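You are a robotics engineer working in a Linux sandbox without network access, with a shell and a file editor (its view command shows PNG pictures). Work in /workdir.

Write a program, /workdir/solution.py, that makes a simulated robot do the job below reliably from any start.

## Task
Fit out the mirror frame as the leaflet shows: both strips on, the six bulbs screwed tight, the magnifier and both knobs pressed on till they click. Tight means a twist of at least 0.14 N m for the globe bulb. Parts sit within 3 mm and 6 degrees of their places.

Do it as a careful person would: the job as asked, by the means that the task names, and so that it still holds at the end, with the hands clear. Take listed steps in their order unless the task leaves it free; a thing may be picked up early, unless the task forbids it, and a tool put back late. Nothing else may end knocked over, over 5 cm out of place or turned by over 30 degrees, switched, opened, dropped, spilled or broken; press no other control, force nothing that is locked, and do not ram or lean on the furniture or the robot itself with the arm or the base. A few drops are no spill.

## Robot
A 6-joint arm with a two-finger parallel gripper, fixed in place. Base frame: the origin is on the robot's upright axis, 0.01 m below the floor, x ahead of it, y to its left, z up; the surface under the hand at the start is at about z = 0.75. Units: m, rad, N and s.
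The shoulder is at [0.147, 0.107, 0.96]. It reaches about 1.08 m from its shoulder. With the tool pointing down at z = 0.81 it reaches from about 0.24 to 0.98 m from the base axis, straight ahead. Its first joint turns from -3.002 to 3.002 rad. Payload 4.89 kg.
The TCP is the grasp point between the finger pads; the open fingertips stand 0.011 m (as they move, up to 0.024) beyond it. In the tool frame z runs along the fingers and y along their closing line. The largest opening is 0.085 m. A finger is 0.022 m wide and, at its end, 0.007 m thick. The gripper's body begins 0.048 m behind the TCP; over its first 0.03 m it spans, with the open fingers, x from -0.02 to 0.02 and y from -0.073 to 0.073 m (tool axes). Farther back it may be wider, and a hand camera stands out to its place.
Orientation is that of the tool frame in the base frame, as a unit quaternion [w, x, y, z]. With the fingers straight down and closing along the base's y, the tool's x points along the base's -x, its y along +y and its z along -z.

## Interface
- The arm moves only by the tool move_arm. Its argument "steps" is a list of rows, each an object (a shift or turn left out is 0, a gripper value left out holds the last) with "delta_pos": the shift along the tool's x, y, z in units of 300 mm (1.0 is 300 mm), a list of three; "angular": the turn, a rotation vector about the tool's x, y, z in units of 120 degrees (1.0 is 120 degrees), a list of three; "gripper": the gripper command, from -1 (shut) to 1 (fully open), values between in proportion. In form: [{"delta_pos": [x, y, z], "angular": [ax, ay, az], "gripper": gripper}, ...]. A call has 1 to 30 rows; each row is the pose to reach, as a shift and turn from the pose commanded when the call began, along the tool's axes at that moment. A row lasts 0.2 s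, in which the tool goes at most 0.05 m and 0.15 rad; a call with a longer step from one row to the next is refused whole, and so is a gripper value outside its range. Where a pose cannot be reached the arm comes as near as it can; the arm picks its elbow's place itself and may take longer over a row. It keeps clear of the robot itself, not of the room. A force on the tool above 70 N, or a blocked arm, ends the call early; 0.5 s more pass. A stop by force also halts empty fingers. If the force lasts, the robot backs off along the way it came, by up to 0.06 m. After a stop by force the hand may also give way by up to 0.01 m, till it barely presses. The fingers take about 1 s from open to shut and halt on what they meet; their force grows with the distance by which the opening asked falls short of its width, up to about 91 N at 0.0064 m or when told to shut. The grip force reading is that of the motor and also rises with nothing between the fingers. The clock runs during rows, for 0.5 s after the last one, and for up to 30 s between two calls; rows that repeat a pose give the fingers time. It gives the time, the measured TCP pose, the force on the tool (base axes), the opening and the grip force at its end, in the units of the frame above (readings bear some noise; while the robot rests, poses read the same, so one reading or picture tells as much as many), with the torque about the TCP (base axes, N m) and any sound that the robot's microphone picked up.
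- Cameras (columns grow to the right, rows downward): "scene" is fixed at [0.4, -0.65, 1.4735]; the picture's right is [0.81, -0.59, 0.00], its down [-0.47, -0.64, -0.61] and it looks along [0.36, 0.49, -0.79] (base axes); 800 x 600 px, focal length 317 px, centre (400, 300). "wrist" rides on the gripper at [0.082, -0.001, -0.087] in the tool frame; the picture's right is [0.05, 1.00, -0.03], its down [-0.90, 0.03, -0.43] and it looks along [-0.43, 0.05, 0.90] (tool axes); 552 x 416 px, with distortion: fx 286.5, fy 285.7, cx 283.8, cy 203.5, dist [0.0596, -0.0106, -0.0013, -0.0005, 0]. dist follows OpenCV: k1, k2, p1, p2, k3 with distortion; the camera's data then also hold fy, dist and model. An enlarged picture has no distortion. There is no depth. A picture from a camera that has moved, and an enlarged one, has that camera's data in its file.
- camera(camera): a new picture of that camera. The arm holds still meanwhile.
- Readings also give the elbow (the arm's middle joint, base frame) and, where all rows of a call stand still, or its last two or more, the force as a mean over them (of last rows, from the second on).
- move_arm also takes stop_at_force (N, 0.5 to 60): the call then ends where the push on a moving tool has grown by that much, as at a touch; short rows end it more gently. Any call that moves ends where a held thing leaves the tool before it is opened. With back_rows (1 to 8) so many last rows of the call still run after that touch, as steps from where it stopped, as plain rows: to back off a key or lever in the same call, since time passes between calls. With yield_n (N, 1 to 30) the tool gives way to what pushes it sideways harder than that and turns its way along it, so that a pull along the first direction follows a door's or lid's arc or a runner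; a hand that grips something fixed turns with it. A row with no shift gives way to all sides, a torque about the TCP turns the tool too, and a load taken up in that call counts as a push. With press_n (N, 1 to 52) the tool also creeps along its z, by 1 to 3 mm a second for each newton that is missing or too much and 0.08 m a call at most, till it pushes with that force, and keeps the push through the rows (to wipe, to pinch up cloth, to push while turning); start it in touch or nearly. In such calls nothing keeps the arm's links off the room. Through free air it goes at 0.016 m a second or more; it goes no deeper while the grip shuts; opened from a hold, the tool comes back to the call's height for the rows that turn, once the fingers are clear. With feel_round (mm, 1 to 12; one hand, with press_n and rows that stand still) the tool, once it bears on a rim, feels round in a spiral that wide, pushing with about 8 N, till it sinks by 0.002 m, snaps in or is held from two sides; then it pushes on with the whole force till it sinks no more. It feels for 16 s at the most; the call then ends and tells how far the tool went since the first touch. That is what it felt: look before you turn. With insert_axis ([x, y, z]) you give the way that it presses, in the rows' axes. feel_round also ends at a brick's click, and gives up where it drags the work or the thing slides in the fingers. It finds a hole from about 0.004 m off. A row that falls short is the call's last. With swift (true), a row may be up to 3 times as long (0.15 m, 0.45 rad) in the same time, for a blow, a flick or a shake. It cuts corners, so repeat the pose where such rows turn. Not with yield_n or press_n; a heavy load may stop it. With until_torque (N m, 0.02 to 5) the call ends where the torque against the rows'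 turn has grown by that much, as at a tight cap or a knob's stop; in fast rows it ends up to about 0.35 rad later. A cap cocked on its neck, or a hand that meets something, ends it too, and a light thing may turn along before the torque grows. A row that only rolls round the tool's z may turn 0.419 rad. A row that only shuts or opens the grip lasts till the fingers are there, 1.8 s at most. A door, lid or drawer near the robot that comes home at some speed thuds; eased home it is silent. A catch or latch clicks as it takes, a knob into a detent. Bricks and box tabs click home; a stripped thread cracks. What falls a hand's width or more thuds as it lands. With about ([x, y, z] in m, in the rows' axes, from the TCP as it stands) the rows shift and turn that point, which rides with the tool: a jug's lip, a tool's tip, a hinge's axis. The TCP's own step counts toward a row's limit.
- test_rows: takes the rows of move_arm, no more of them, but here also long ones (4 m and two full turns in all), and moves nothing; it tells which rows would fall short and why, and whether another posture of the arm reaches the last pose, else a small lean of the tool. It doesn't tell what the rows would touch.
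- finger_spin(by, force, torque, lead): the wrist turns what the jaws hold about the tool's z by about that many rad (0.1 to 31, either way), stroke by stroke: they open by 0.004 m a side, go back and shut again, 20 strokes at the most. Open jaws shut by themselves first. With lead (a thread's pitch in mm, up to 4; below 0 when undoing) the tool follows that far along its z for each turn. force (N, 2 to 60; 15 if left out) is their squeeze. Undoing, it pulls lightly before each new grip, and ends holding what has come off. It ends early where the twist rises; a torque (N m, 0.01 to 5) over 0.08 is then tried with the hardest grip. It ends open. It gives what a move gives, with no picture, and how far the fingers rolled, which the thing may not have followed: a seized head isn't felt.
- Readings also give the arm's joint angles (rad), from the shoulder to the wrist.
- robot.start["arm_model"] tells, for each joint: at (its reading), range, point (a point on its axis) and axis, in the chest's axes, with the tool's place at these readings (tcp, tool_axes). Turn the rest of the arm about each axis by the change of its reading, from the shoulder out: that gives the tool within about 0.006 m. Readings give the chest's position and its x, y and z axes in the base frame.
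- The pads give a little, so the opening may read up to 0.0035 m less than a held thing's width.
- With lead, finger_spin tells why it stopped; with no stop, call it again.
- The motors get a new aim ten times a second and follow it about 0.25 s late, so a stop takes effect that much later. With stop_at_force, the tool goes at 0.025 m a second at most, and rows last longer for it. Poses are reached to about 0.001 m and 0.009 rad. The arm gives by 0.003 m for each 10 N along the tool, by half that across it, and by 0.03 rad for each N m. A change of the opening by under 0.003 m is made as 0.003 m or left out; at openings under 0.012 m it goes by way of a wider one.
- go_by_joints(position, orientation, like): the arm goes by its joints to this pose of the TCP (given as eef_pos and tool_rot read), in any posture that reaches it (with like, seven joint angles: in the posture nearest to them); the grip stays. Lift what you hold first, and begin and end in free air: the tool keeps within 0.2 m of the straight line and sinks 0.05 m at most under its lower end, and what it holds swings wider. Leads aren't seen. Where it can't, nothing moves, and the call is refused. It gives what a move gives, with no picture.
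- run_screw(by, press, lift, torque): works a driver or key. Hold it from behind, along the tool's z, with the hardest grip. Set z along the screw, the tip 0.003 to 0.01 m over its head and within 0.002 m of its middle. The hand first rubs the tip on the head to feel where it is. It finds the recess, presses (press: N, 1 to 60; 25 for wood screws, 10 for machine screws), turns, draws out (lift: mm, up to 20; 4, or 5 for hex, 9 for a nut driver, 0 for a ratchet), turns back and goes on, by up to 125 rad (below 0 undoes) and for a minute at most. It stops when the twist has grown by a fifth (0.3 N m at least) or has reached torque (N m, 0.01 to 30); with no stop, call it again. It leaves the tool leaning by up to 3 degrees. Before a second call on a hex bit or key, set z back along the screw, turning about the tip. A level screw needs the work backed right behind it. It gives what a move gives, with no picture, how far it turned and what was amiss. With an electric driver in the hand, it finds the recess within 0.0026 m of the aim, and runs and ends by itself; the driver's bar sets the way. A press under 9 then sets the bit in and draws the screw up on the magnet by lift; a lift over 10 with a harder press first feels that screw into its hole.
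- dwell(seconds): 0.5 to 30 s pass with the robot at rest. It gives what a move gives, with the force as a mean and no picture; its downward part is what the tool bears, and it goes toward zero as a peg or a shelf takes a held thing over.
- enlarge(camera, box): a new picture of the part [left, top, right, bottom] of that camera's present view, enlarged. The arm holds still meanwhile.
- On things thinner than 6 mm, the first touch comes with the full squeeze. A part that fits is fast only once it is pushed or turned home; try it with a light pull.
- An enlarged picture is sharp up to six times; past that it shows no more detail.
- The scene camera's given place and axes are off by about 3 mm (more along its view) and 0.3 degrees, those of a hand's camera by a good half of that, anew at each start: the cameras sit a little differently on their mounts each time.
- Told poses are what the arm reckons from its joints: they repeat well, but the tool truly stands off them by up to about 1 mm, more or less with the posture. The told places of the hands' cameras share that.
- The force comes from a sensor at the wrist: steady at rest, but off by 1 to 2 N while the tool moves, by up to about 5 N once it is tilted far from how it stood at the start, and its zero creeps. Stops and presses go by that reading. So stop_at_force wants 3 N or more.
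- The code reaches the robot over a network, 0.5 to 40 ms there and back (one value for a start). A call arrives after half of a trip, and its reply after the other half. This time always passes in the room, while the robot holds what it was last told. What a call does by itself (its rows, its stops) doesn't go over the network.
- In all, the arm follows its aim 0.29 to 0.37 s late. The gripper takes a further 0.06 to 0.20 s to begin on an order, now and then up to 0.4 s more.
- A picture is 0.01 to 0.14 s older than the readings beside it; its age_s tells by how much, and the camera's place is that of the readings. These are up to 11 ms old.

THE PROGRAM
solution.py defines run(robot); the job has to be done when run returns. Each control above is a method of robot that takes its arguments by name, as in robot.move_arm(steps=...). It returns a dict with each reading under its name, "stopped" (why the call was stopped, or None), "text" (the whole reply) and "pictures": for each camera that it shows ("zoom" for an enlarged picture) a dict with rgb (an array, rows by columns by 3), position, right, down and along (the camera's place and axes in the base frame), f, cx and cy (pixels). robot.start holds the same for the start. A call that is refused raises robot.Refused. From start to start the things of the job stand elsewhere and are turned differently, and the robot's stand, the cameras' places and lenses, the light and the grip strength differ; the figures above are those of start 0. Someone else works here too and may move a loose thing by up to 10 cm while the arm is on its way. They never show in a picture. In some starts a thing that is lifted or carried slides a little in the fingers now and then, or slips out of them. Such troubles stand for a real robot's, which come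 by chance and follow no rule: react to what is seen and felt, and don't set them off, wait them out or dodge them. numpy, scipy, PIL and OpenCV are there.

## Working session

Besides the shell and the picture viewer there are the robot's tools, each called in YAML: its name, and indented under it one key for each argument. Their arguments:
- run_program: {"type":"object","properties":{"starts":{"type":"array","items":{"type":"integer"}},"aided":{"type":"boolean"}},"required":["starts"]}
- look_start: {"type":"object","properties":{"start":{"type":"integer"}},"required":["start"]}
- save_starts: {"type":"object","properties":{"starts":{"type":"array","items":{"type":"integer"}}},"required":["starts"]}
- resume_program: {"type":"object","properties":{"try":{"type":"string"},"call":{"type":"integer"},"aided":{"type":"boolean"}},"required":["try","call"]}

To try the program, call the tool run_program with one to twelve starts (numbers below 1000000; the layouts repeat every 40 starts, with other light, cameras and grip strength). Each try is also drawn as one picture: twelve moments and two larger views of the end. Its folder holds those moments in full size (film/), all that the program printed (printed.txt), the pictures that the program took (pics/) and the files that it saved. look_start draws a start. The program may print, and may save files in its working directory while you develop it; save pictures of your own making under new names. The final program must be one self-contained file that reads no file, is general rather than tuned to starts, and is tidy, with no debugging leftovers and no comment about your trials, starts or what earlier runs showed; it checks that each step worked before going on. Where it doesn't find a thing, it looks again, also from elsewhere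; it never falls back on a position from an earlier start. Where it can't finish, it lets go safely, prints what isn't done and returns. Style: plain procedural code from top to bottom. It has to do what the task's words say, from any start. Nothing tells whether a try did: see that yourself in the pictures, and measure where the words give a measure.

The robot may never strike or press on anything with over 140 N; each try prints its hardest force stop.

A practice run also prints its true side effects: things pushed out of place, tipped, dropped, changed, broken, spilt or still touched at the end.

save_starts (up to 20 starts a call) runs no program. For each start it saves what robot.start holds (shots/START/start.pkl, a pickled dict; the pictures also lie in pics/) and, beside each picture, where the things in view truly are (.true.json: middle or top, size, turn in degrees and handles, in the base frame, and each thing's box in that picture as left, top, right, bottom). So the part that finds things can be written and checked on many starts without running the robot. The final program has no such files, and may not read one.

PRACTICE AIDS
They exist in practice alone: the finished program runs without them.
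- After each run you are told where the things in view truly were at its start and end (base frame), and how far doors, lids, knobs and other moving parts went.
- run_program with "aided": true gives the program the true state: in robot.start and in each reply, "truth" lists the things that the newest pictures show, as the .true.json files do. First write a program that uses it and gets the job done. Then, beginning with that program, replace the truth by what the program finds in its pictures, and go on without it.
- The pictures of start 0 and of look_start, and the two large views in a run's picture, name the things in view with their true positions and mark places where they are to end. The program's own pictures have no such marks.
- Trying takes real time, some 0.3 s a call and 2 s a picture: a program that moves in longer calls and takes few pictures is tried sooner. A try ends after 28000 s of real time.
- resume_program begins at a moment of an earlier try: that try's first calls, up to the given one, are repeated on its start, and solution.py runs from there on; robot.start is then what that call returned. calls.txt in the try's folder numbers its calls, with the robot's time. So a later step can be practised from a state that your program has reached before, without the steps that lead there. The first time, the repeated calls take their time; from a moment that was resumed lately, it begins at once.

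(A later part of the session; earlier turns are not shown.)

run_program:
  starts: [0,7,13,15]
  aided: true

```text
start 0: the program ran to its end; ended at 1181 s after 760 calls; force stops 0; side effects: none; picture: runs/014_start0/film.png
truly, at the start (base frame, m): mirror frame middle [0.721, 0.148, 0.769], turned -100.0 degrees; socket strip middle [0.671, 0.373, 0.761], turned 77.0 degrees; socket strip middle [0.711, -0.088, 0.761], turned 89.0 degrees; globe bulb middle [0.551, 0.456, 0.771], turned -102.0 degrees; globe bulb middle [0.712, 0.472, 0.774], turned 155.0 degrees; globe bulb middle [0.804, 0.445, 0.794], turned 36.0 degrees; globe bulb middle [0.592, -0.262, 0.769], turned 31.0 degrees; globe bulb middle [0.7, -0.314, 0.768], turned 150.0 degrees; globe bulb middle [0.823, -0.181, 0.772], turned 96.0 degrees; dimmer knob middle [0.513, -0.24, 0.758], turned -128.0 degrees; magnifier middle [0.649, -0.152, 0.764], turned -12.0 degrees; bulb board middle [0.689, -0.147, 0.762], turned -102.0 degrees
truly, at the end (base frame, m): mirror frame middle [0.723, 0.145, 0.769], turned -100.0 degrees; socket strip middle [0.702, 0.024, 0.782], turned -100.0 degrees; socket strip middle [0.744, 0.266, 0.782], turned 80.0 degrees; globe bulb middle [0.822, 0.253, 0.809], turned -45.0 degrees; globe bulb middle [0.781, 0.01, 0.809], turned 26.0 degrees; globe bulb middle [0.665, 0.28, 0.809], turned 51.0 degrees; dimmer knob middle [0.623, 0.099, 0.785], turned -70.0 degrees; globe bulb middle [0.623, 0.037, 0.809], turned -90.0 degrees; globe bulb middle [0.743, 0.266, 0.809], turned 75.0 degrees; globe bulb middle [0.702, 0.024, 0.809], turned 0.0 degrees; dimmer knob middle [0.644, 0.221, 0.785], turned -60.0 degrees; magnifier middle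 [0.634, 0.16, 0.779], turned -54.0 degrees; mirror leaflet middle [1.041, 0.084, 0.882], turned -87.0 degrees; bulb board middle [0.689, -0.147, 0.762], turned -102.0 degrees
760 The mirror is fitted out.
real 1475s

start 7: the program ran to its end; ended at 1426 s after 925 calls; force stops 0; side effects: none; picture: runs/014_start7/film.png
truly, at the start (base frame, m): mirror frame middle [0.507, 0.203, 0.767], turned -91.0 degrees; socket strip middle [0.429, 0.418, 0.76], turned -82.0 degrees; socket strip middle [0.509, -0.02, 0.76], turned -91.0 degrees; globe bulb middle [0.345, 0.617, 0.765], turned 141.0 degrees; globe bulb middle [0.373, 0.484, 0.771], turned -99.0 degrees; globe bulb middle [0.573, 0.537, 0.771], turned 170.0 degrees; dimmer knob middle [0.551, 0.626, 0.762], turned -172.0 degrees; globe bulb middle [0.419, -0.094, 0.771], turned 136.0 degrees; globe bulb middle [0.519, -0.221, 0.773], turned -176.0 degrees; globe bulb middle [0.653, -0.173, 0.766], turned 60.0 degrees; dimmer knob middle [0.508, -0.191, 0.761], turned 25.0 degrees; magnifier middle [0.543, -0.095, 0.763], turned -80.0 degrees; bulb board middle [0.483, 0.507, 0.761], turned -82.0 degrees; mirror leaflet middle [0.848, 0.236, 0.881], turned -91.0 degrees
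truly, at the end (base frame, m): mirror frame middle [0.508, 0.204, 0.767], turned -91.0 degrees; socket strip middle [0.51, 0.322, 0.779], turned -91.0 degrees; socket strip middle [0.505, 0.086, 0.779], turned -91.0 degrees; globe bulb middle [0.587, 0.32, 0.806], turned -11.0 degrees; globe bulb middle [0.434, 0.324, 0.806], turned 154.0 degrees; globe bulb middle [0.51, 0.322, 0.806], turned 154.0 degrees; dimmer knob middle [0.423, 0.265, 0.783], turned 51.0 degrees; globe bulb middle [0.505, 0.086, 0.806], turned -96.0 degrees; globe bulb middle [0.428, 0.088, 0.806], turned 19.0 degrees; globe bulb middle [0.582, 0.084, 0.806], turned -85.0 degrees; dimmer knob middle [0.42, 0.147, 0.783], turned 46.0 degrees; magnifier middle [0.421, 0.206, 0.777], turned -47.0 degrees; bulb board middle [0.513, -0.081, 0.761], turned -97.0 degrees; mirror leaflet middle [0.848, 0.236, 0.881], turned -91.0 degrees
126 Setback: the strip does not sit in its seat.
266 laid aside bu(0.465,-0.010,0.7764 t71 0.79)
799 Setback: the bulb did not screw home.
925 The mirror is fitted out.
real 1886s

start 13: the program ran to its end; ended at 1762 s after 1149 calls; force stops 0; side effects: none; picture: runs/014_start13/film.png
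truly, at the start (base frame, m): mirror frame middle [0.508, 0.301, 0.751], turned 177.0 degrees; socket strip middle [0.438, 0.517, 0.744], turned -110.0 degrees; socket strip middle [0.478, 0.061, 0.744], turned 113.0 degrees; globe bulb middle [0.364, 0.649, 0.756], turned 166.0 degrees; globe bulb middle [0.497, 0.63, 0.756], turned 36.0 degrees; globe bulb middle [0.574, 0.57, 0.757], turned -93.0 degrees; dimmer knob middle [0.603, 0.732, 0.745], turned 131.0 degrees; globe bulb middle [0.491, -0.033, 0.756], turned 13.0 degrees; globe bulb middle [0.719, -0.065, 0.751], turned 47.0 degrees; globe bulb middle [0.614, -0.052, 0.78], turned -155.0 degrees; dimmer knob middle [0.625, 0.041, 0.747], turned 94.0 degrees; magnifier middle [0.555, -0.013, 0.747], turned 161.0 degrees; bulb board middle [0.512, -0.004, 0.745], turned -73.0 degrees; mirror leaflet middle [0.864, 0.283, 0.865], turned -82.0 degrees
truly, at the end (base frame, m): mirror frame middle [0.507, 0.299, 0.751], turned 177.0 degrees; socket strip middle [0.382, 0.306, 0.765], turned -3.0 degrees; socket strip middle [0.633, 0.291, 0.765], turned 177.0 degrees; globe bulb middle [0.386, 0.387, 0.793], turned 10.0 degrees; globe bulb middle [0.377, 0.224, 0.793], turned 140.0 degrees; globe bulb middle [0.632, 0.291, 0.793], turned 145.0 degrees; dimmer knob middle [0.449, 0.394, 0.768], turned -6.0 degrees; globe bulb middle [0.381, 0.306, 0.793], turned 12.0 degrees; globe bulb middle [0.628, 0.21, 0.793], turned -18.0 degrees; globe bulb middle [0.637, 0.373, 0.793], turned 111.0 degrees; dimmer knob middle [0.575, 0.387, 0.768], turned 82.0 degrees; magnifier middle [0.512, 0.391, 0.762], turned -145.0 degrees; bulb board middle [0.508, -0.001, 0.745], turned -73.0 degrees
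257 laid aside kn(0.429,0.019,0.7503 t90 0.77)
404 Setback: the bulb did not screw home.
525 Setback: the bulb did not screw home.
662 Setback: the bulb did not screw home.
787 Setback: the bulb did not screw home.
844 Setback: the bulb does not sit in its seat.
960 Setback: the bulb did not screw home.
1003 laid aside bu(0.577,0.029,0.7618 t71 0.84)
1118 Setback: the bulb did not screw home.
1149 The mirror is fitted out.
real 2334s

start 15: the program ran to its end; ended at 1417 s after 937 calls; force stops 0; side effects: none; picture: runs/014_start15/film.png
truly, at the start (base frame, m): mirror frame middle [0.725, 0.205, 0.763], turned -93.0 degrees; socket strip middle [0.558, 0.382, 0.754], turned 179.0 degrees; socket strip middle [0.646, -0.012, 0.756], turned 70.0 degrees; globe bulb middle [0.706, 0.418, 0.768], turned 153.0 degrees; globe bulb middle [0.742, 0.502, 0.768], turned 107.0 degrees; globe bulb middle [0.785, 0.559, 0.789], turned 50.0 degrees; dimmer knob middle [0.561, 0.544, 0.753], turned 140.0 degrees; globe bulb middle [0.476, -0.12, 0.762], turned 161.0 degrees; globe bulb middle [0.659, -0.172, 0.789], turned 8.0 degrees; globe bulb middle [0.799, -0.112, 0.764], turned 148.0 degrees; dimmer knob middle [0.763, -0.214, 0.757], turned -75.0 degrees; magnifier middle [0.707, -0.097, 0.759], turned -162.0 degrees
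truly, at the end (base frame, m): mirror frame middle [0.724, 0.205, 0.763], turned -92.0 degrees; socket strip middle [0.72, 0.088, 0.775], turned 88.0 degrees; socket strip middle [0.73, 0.322, 0.775], turned 88.0 degrees; globe bulb middle [0.644, 0.091, 0.801], turned 168.0 degrees; globe bulb middle [0.795, 0.085, 0.801], turned -122.0 degrees; globe bulb middle [0.653, 0.325, 0.801], turned 50.0 degrees; dimmer knob middle [0.641, 0.267, 0.779], turned -113.0 degrees; globe bulb middle [0.805, 0.319, 0.801], turned 89.0 degrees; globe bulb middle [0.729, 0.322, 0.801], turned 120.0 degrees; globe bulb middle [0.72, 0.088, 0.801], turned 93.0 degrees; dimmer knob middle [0.636, 0.15, 0.779], turned 147.0 degrees; magnifier middle [0.639, 0.209, 0.773], turned -116.0 degrees; mirror leaflet middle [1.028, 0.281, 0.878], turned -105.0 degrees; bulb board middle [0.66, -0.102, 0.757], turned -91.0 degrees; water jug middle [0.993, -0.207, 0.829], turned -32.0 degrees
126 Setback: the strip does not sit in its seat.
937 The mirror is fitted out.
real 1991s
```

```bash
cd /workdir; cp -r src /workdir/dev/src_v1; grep -E "stroke to 1[5-9]|stroke to 2|!!|inspect.*bu.*t0" runs/014_start13/log.txt | sed 's/inspect missing 0 frame//' | cut -c1-150 | head -34; for s in 7 15; do grep -B8 -A1 "strip does not sit" runs/014_start$s/log.txt | cut -c1-130 | tail -7; done; grep -B3 -A3 "screw home" runs/014_start7/log.txt | cut -c1-150
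```

```text
[257 p106 432s] !! laid aside kn(0.429,0.019,0.7503 t90 0.77)
[307 p118 519s]  d [0. 0. 0.] 0.0 0.89 bu(0.614,-0.052,0.7953 t0 0.89)[ 0.2 -0.3 -0.2]
[330 p124 550s]  d [ 0.  -0.2  0. ] 0.8 0.90 bu(0.638,0.376,0.8185 t0 0.78)[ 0.   0.  11.3]
[361 p124 645s]   stroke to 16.60 z 0.8164 grip 18.8 F [0.3, 0.2, -0.7] 2 2 3 2 2 2 4 2 2 2 2
[401 p124 771s]   stroke to 22.04 z 0.8142 grip 18.3 F [-0.1, -0.4, -6.5] 1 1 2 1 2 1 2 2 2 2 2 2 2 1 2 1 2 2 2 2 3 3 2 3 2 2 1 2 2 3 2 3 3 10
[404 p124 776s] !! Setback: the bulb did not screw home.
[413 p127 784s]  d [-0.1 -0.7 -0.1] -2.7 0.89 bu(0.638,0.375,0.8077 t0 0.72)[ 0.4 -0.8  0.5]
[424 p127 805s]   stroke to 22.27 z 0.8139 grip 22.2 F [0.4, 0.6, -0.1] 18 18 18 22
[458 p136 849s]  d [-0.4  0.1 -0. ] -0.5 0.89 bu(0.633,0.293,0.8190 t0 0.83)[-0.4  0.1 11.9]
[485 p136 939s]   stroke to 16.60 z 0.8158 grip 22.2 F [3.3, -0.1, 0.0] 3 3 2 3 3 3 4 0 3 2 2
[522 p136 1033s]   stroke to 22.04 z 0.8139 grip 19.8 F [0.1, -0.6, -7.4] 2 2 2 3 2 3 3 4 2 2 2 3 2 2 0 1 4 1 4 3 1 3 3 2 3 3 2 3 3 4 4 3 4 9
[525 p136 1039s] !! Setback: the bulb did not screw home.
[534 p139 1046s]  d [-0.  -0.4  0. ] -3.3 0.88 bu(0.633,0.293,0.8082 t0 0.77)[ 0.1 -0.6  1.1]
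[548 p139 1066s]   stroke to 22.27 z 0.8138 grip 13.8 F [2.0, 3.2, -0.7] 18 18 20 22
[582 p148 1106s]  d [-0.1 -0.2  0. ] 0.5 0.91 bu(0.628,0.211,0.8189 t0 0.84)[ 0.1 -0.2 11.8]
[614 p148 1205s]   stroke to 16.69 z 0.8146 grip 20.8 F [1.7, 0.0, -1.4] 3 2 2 3 3 4 3 2 2 4 2 2 2 3
[660 p148 1340s]   stroke to 22.10 z 0.8129 grip 15.5 F [0.5, -0.5, -8.0] 3 4 4 3 4 2 4 2 4 3 4 4 3 2 1 2 4 1 5 5 4 4 4 4 4 5 4 3 5 4 3 4 5 3 4 3 4 3 
[662 p148 1344s] !! Setback: the bulb did not screw home.
[671 p151 1351s]  d [-0.2 -0.2  0.1] -0.8 0.88 bu(0.628,0.210,0.8081 t0 0.75)[ 0.  -0.3  1. ]
[682 p151 1367s]   stroke to 22.25 z 0.8143 grip 27.6 F [2.2, 3.5, -2.1] 22
[716 p160 1408s]  d [0.3 0.1 0.1] -2.8 0.90 bu(0.387,0.389,0.8188 t0 0.76)[ 0.7  0.7 11.6]
[746 p160 1502s]   stroke to 16.60 z 0.8166 grip 27.0 F [0.9, 0.1, 1.9] 3 2 3 3 2 2 1 3 2 3 3
[784 p160 1615s]   stroke to 22.05 z 0.8135 grip 17.0 F [0.9, -0.7, -7.9] 1 1 1 3 2 2 2 1 3 3 3 1 2 2 3 2 4 2 2 2 3 3 3 3 2 4 2 3 3 4 3 3 4 10
[787 p160 1619s] !! Setback: the bulb did not screw home.
[796 p163 1626s]  d [ 0.1 -0.2  0. ] 0.3 0.92 bu(0.387,0.389,0.8082 t0 0.72)[0.1 0.1 0.9]
[810 p163 1648s]   stroke to 22.27 z 0.8137 grip 20.9 F [-0.7, 4.8, -1.6] 19 18 20 21
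[844 p172 1707s] !! Setback: the bulb does not sit in its seat.
[884 p184 1753s]  d [-0.7 -0.2  0.1] 1.1 0.89 bu(0.382,0.307,0.8191 t0 0.84)[-0.6  0.  12. ]
[917 p184 1841s]   stroke to 16.60 z 0.8148 grip 19.4 F [2.0, 0.9, -1.7] 2 2 2 3 3 3 2 2 2 2 2
[957 p184 1948s]   stroke to 22.04 z 0.8127 grip 20.3 F [1.0, -0.2, -7.9] 3 2 2 1 1 3 2 1 2 2 4 3 2 3 2 2 2 2 2 3 2 4 3 1 3 1 2 3 3 4 4 4 3 10
[960 p184 1953s] !! Setback: the bulb did not screw home.
[969 p187 1961s]  d [-0.  -0.4 -0. ] 0.5 0.91 bu(0.381,0.307,0.8087 t0 0.80)[-0.  -0.1  1.6]
[979 p187 1977s]   stroke to 22.23 z 0.8146 grip 13.9 F [1.9, 0.1, -0.9] 20 20 22
[1003 p191 2006s] !! laid aside bu(0.577,0.029,0.7618 t71 0.84)
[112 p71 201s]   held d [-0.3  0.1 -0.1] [ 0.  -0.5 -0.1] 0.76
[113 p72 201s]   frame d [0.  0.  0.1] 0.2 0.73
[117 p72 209s]   touch left [ 0.2 -0.2  1.1] F [1.5, 2.1, 2.8] 
[119 p72 210s]   inserted lean 1
[126 p75 215s] inspect missing 0 frame d [-0.1 -0.   0.1] -0.4 0.86 st(0.510,0.321,0.7831 t2 0.77)[ 0.2 -0.4 -0.5]
[126 p75 215s] !! Setback: the strip does not sit in its seat.
[134 p78 220s] inspect missing 0 frame d [0.1 0.2 0.1] 0.4 0.87 st(0.509,0.321,0.7840 t2 0.78)[-0.5 -0.6  0.3]
[112 p71 203s]   held d [-0.9 -0.1  0.1] [-0.  -0.6 -0.1] 0.77
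[113 p72 203s]   frame d [-0.3 -0.   0. ] 0.6 0.71
[117 p72 210s]   touch left [0.3 0.5 1. ] F [0.3, 0.7, 0.1] 
[119 p72 211s]   inserted lean 1
[126 p75 217s] inspect missing 0 frame d [-0.2  0.1 -0. ] -0.1 0.91 st(0.730,0.322,0.7797 t2 0.79)[-0.8 -0.  -0.5]
[126 p75 217s] !! Setback: the strip does not sit in its seat.
[134 p78 223s] inspect missing 0 frame d [ 0.1 -0.  -0.2] 0.5 0.92 st(0.731,0.321,0.7793 t2 0.79)[ 0.8 -0.6 -0.8]
[750 p170 1485s]   stroke to 11.19 z 0.8314 grip 19.0 F [0.4, 1.4, -0.1] 0
[766 p170 1533s]   stroke to 16.60 z 0.8294 grip 20.1 F [0.4, 0.5, -0.1] 0 0 1 1 1 1 1 2 2 1 1
[797 p170 1620s]   stroke to 19.29 z 0.8286 grip 19.3 F [-0.3, 0.1, -2.4] 0 2 0 4 3 2 1 0 1 2 2 1 0 3 9 9 11 9 11 11 12 13 14 14 13 14 25
[799 p170 1622s] !! Setback: the bulb did not screw home.
[807 p173 1628s] inspect missing 0 frame d [ 0.2 -0.  -0. ] -1.0 0.88 bu(0.505,0.086,0.8200 t0 0.76)[ 0.1 -0.2  0.5]
[812 p173 1632s]   touch left [ 0.2 -0.2 -0.6] F [0.4, 0.6, 0.3] 
[818 p173 1639s]   stroke to 19.43 z 0.8256 grip 20.5 F [0.0, 0.4, 0.1] 66
```

View /workdir/runs/014_start13/film.png

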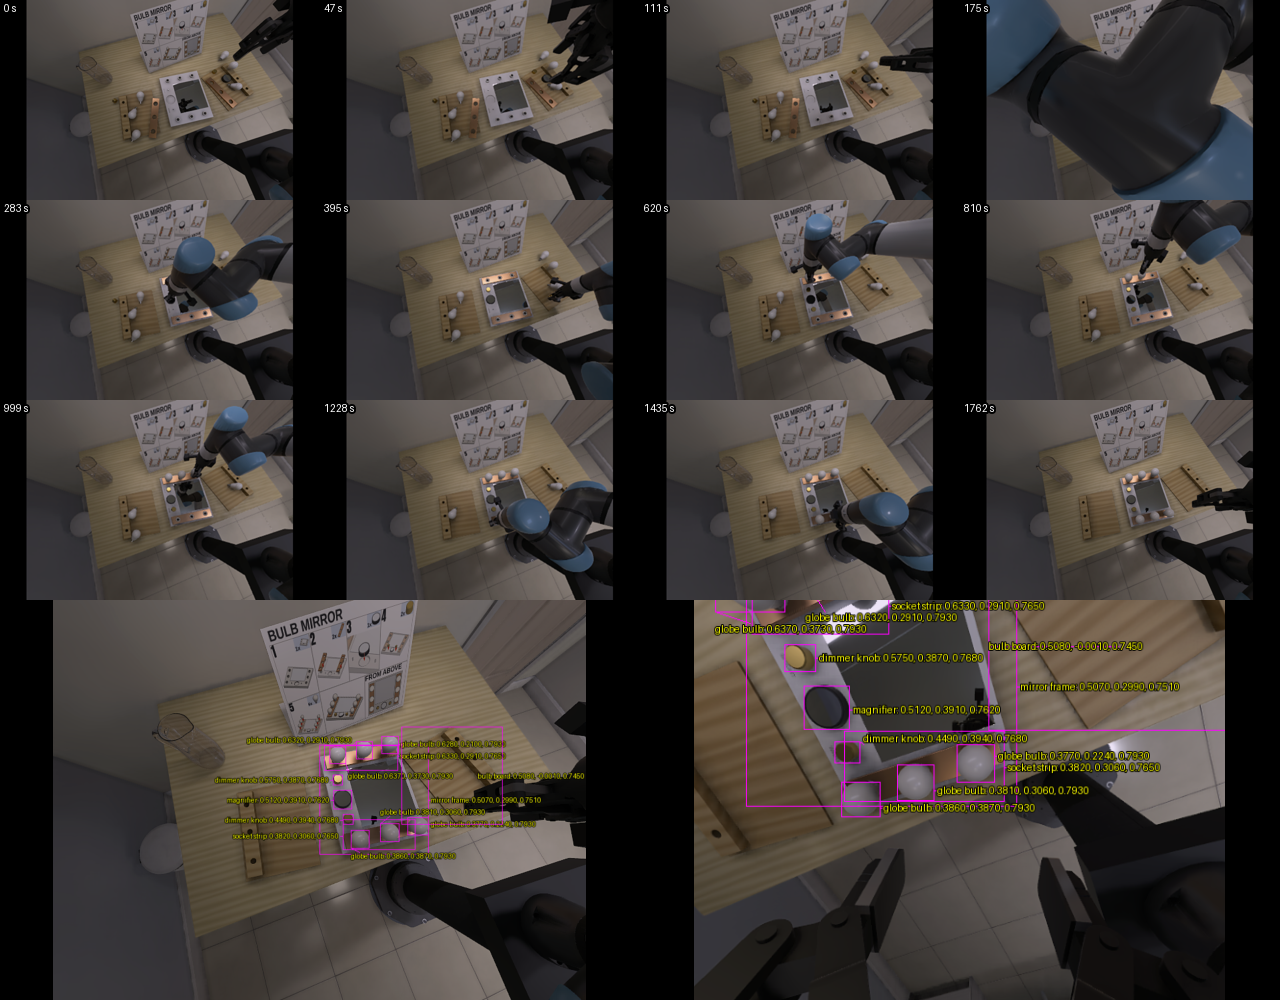

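```bash
cd /workdir && wc -l src/*.py && cat dev/build.sh dev/log.py
```

```text
  177 src/a_shapes.py
  332 src/b_vision.py
  119 src/c_arm.py
  103 src/d_room.py
  158 src/e_look.py
  183 src/f_carry.py
  208 src/g_job.py
 1280 total
cd /workdir; if [ "$1" = final ]; then cat src/*.py > solution.py; else cat src/*.py dev/log.py $1 > solution.py; fi


# ======== dev logging
import pickle,time,traceback
np.set_printoptions(precision=1,suppress=True,linewidth=170)
PICS=[]; TRUTH=[]; EV=[]; G={"n":0,"t0":time.time()}
_mv=make_view
def make_view(p,span):
    v=_mv(p,span); v["rgb"]=p["rgb"]; v["span"]=span; return v
_ph=photograph
def photograph(hand,box,span):
    v=_ph(hand,box,span); PICS.append({k:v[k] for k in("rgb","span","eye","axes","f","centre")}|{"clear":v["clear"]>0,"truth":G.get("truth"),"hand":{k:hand[k] for k in("c","R","s","width","held")},"call":G["n"]}); return v
class Spy:
    def __init__(s,r): s.r=r; s.start=r.start; s.Refused=r.Refused
    def __getattr__(s,n):
        def f(**k):
            if time.time()-G["t0"]>2700: raise RuntimeError("dev time limit")
            o=getattr(s.r,n)(**k); G["n"]+=1; G["truth"]=o.get("truth")
            if "eef_pos" in o: G["r"]=o
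            if o.get("heard"): L("  heard",o["heard"])
            if not G.get("picked"):
              for t in o.get("truth") or []:
                if not any(q["name"]==t["name"] and distance(q["centre"],t["centre"])<.01 for q in TRUTH): TRUTH.append(t)
            return o
        return f
LOG=open("log.txt","w")
def L(*a): _print(f"[{G['n']} p{len(PICS)} {time.time()-G['t0']:.0f}s]",*a,file=LOG,flush=True)
_print=print
def print(*a): _print(G["n"],*a); L("!!",*a)
def state(hand,world): return ({k:v for k,v in hand.items() if k not in("robot","camera")},dict(world,things=[dict(t) for t in world["things"]]))
def wrap(name,after,before=None):
    f=globals()[name]
    def g(*a,**k):
        b=before(*a,**k) if before else None
        if name in("inspect","take_stock","pick","insert","check_held","refit_frame","calibrate","fit_part"):
            if name!="check_held": G["world"]=a[1]
            EV.append((name,len(PICS),G["n"],*state(a[0],G["world"]),a[2:] if name in("inspect","pick","insert","fit_part") else None))
        r=f(*a,**k); after(r,b,*a,**k); return r
    globals()[name]=g
def th(t): return f"{t['kind'][:2]}({t['c'][0]:.3f},{t['c'][1]:.3f},{t['c'][2]:.4f} t{np.degrees(tilt_of(t)):.0f} {t.get('share',0):.2f})"
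wrap("calibrate",lambda r,b,h,w,v:L("calib",h["camera error"]*1000,f"s {w['frame']['s']:.4f}",th(w["frame"])))
wrap("take_stock",lambda r,b,h,w:L("stock missing",missing(w),*map(th,w["things"])))
wrap("inspect",lambda r,b,h,w,p,rad:L("inspect missing",missing(w),"frame d",(w["frame"]["c"]-b["c"])*1000,f"{turn_of(w['frame']['R']@b['R'].T)[2]*1000:.1f} {w['frame']['share']:.2f}",*[th(t)+str((t["c"]-p)*1000) for t in w["things"] if distance(t["c"],p)<.02]),lambda h,w,p,r:w["frame"])
def _bp(h,w,p):
    G["picked"]=1; a=p["axes"]@p["held"]["R"].T
    L("pick",th(p["thing"]),f"cost {p['cost']:.1f} slack {p['slack']} lean {np.degrees(np.arccos(-a[2,2])):.0f} slant {np.degrees(np.arctan2(-p['held']['R'][0,2],-p['held']['R'][2,2])):.0f}",p["held"]["c"]*1000)
wrap("pick",lambda r,b,h,w,p:L(f"  picked w {(h['width']-width_of(p['held']))*1000:.1f} F {G['r']['gripper_force']}"),_bp)
wrap("check_held",lambda r,b,h:L("  held d",(h["held"]["c"]-b["c"])*1000,np.degrees(turn_of(b["R"].T@h["held"]["R"])),f"{h['held']['share']:.2f}"),lambda h:h["held"])
wrap("refit_frame",lambda r,b,h,w,*a:h["held"] and L("  frame d",(r["c"]-w["frame"]["c"])*1000,f"{turn_of(r['R']@w['frame']['R'].T)[2]*1000:.1f} {r['share']:.2f}"))
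wrap("touch",lambda r,b,h,p,*a:L("  touch left",(h["c"]-p)*1000,"F",G["r"]["ft_force"],"STOP" if G["r"]["stopped"] else ""))
wrap("stroke",lambda r,b,h,p,l:L(f"  stroke to {p['turned']:.2f} z {h['c'][2]:.4f} grip {G['r']['gripper_force']} F",G["r"]["ft_force"],*[f"{t*100:.0f}" for t in p["twists"][b:]]),lambda h,p,l:len(p["twists"]))
wrap("insert",lambda r,b,h,*a:L(f"  inserted lean {np.degrees(np.arccos(-h['R'][2,2])):.0f}"))
wrap("lay_aside",lambda r,b,h,w:print("laid aside",th(w["things"][-1])))
wrap("screw_in",lambda r,b,h,w,*a:L(f"  screwed {w['screwing']['turned']:.1f}"))
wrap("fit_part",lambda r,b,h,w,s:L("== fitted",s[0],r))
_run=run
def run(robot):
    try: _run(Spy(robot))
    except Exception: print(traceback.format_exc()[-330:])
    for p in PICS: p["clear"]=np.packbits(p["clear"])
    pickle.dump(dict(pics=PICS,truth=TRUTH,ev=EV),open("data.pkl","wb")); _print(f"real {time.time()-G['t0']:.0f}s")
```

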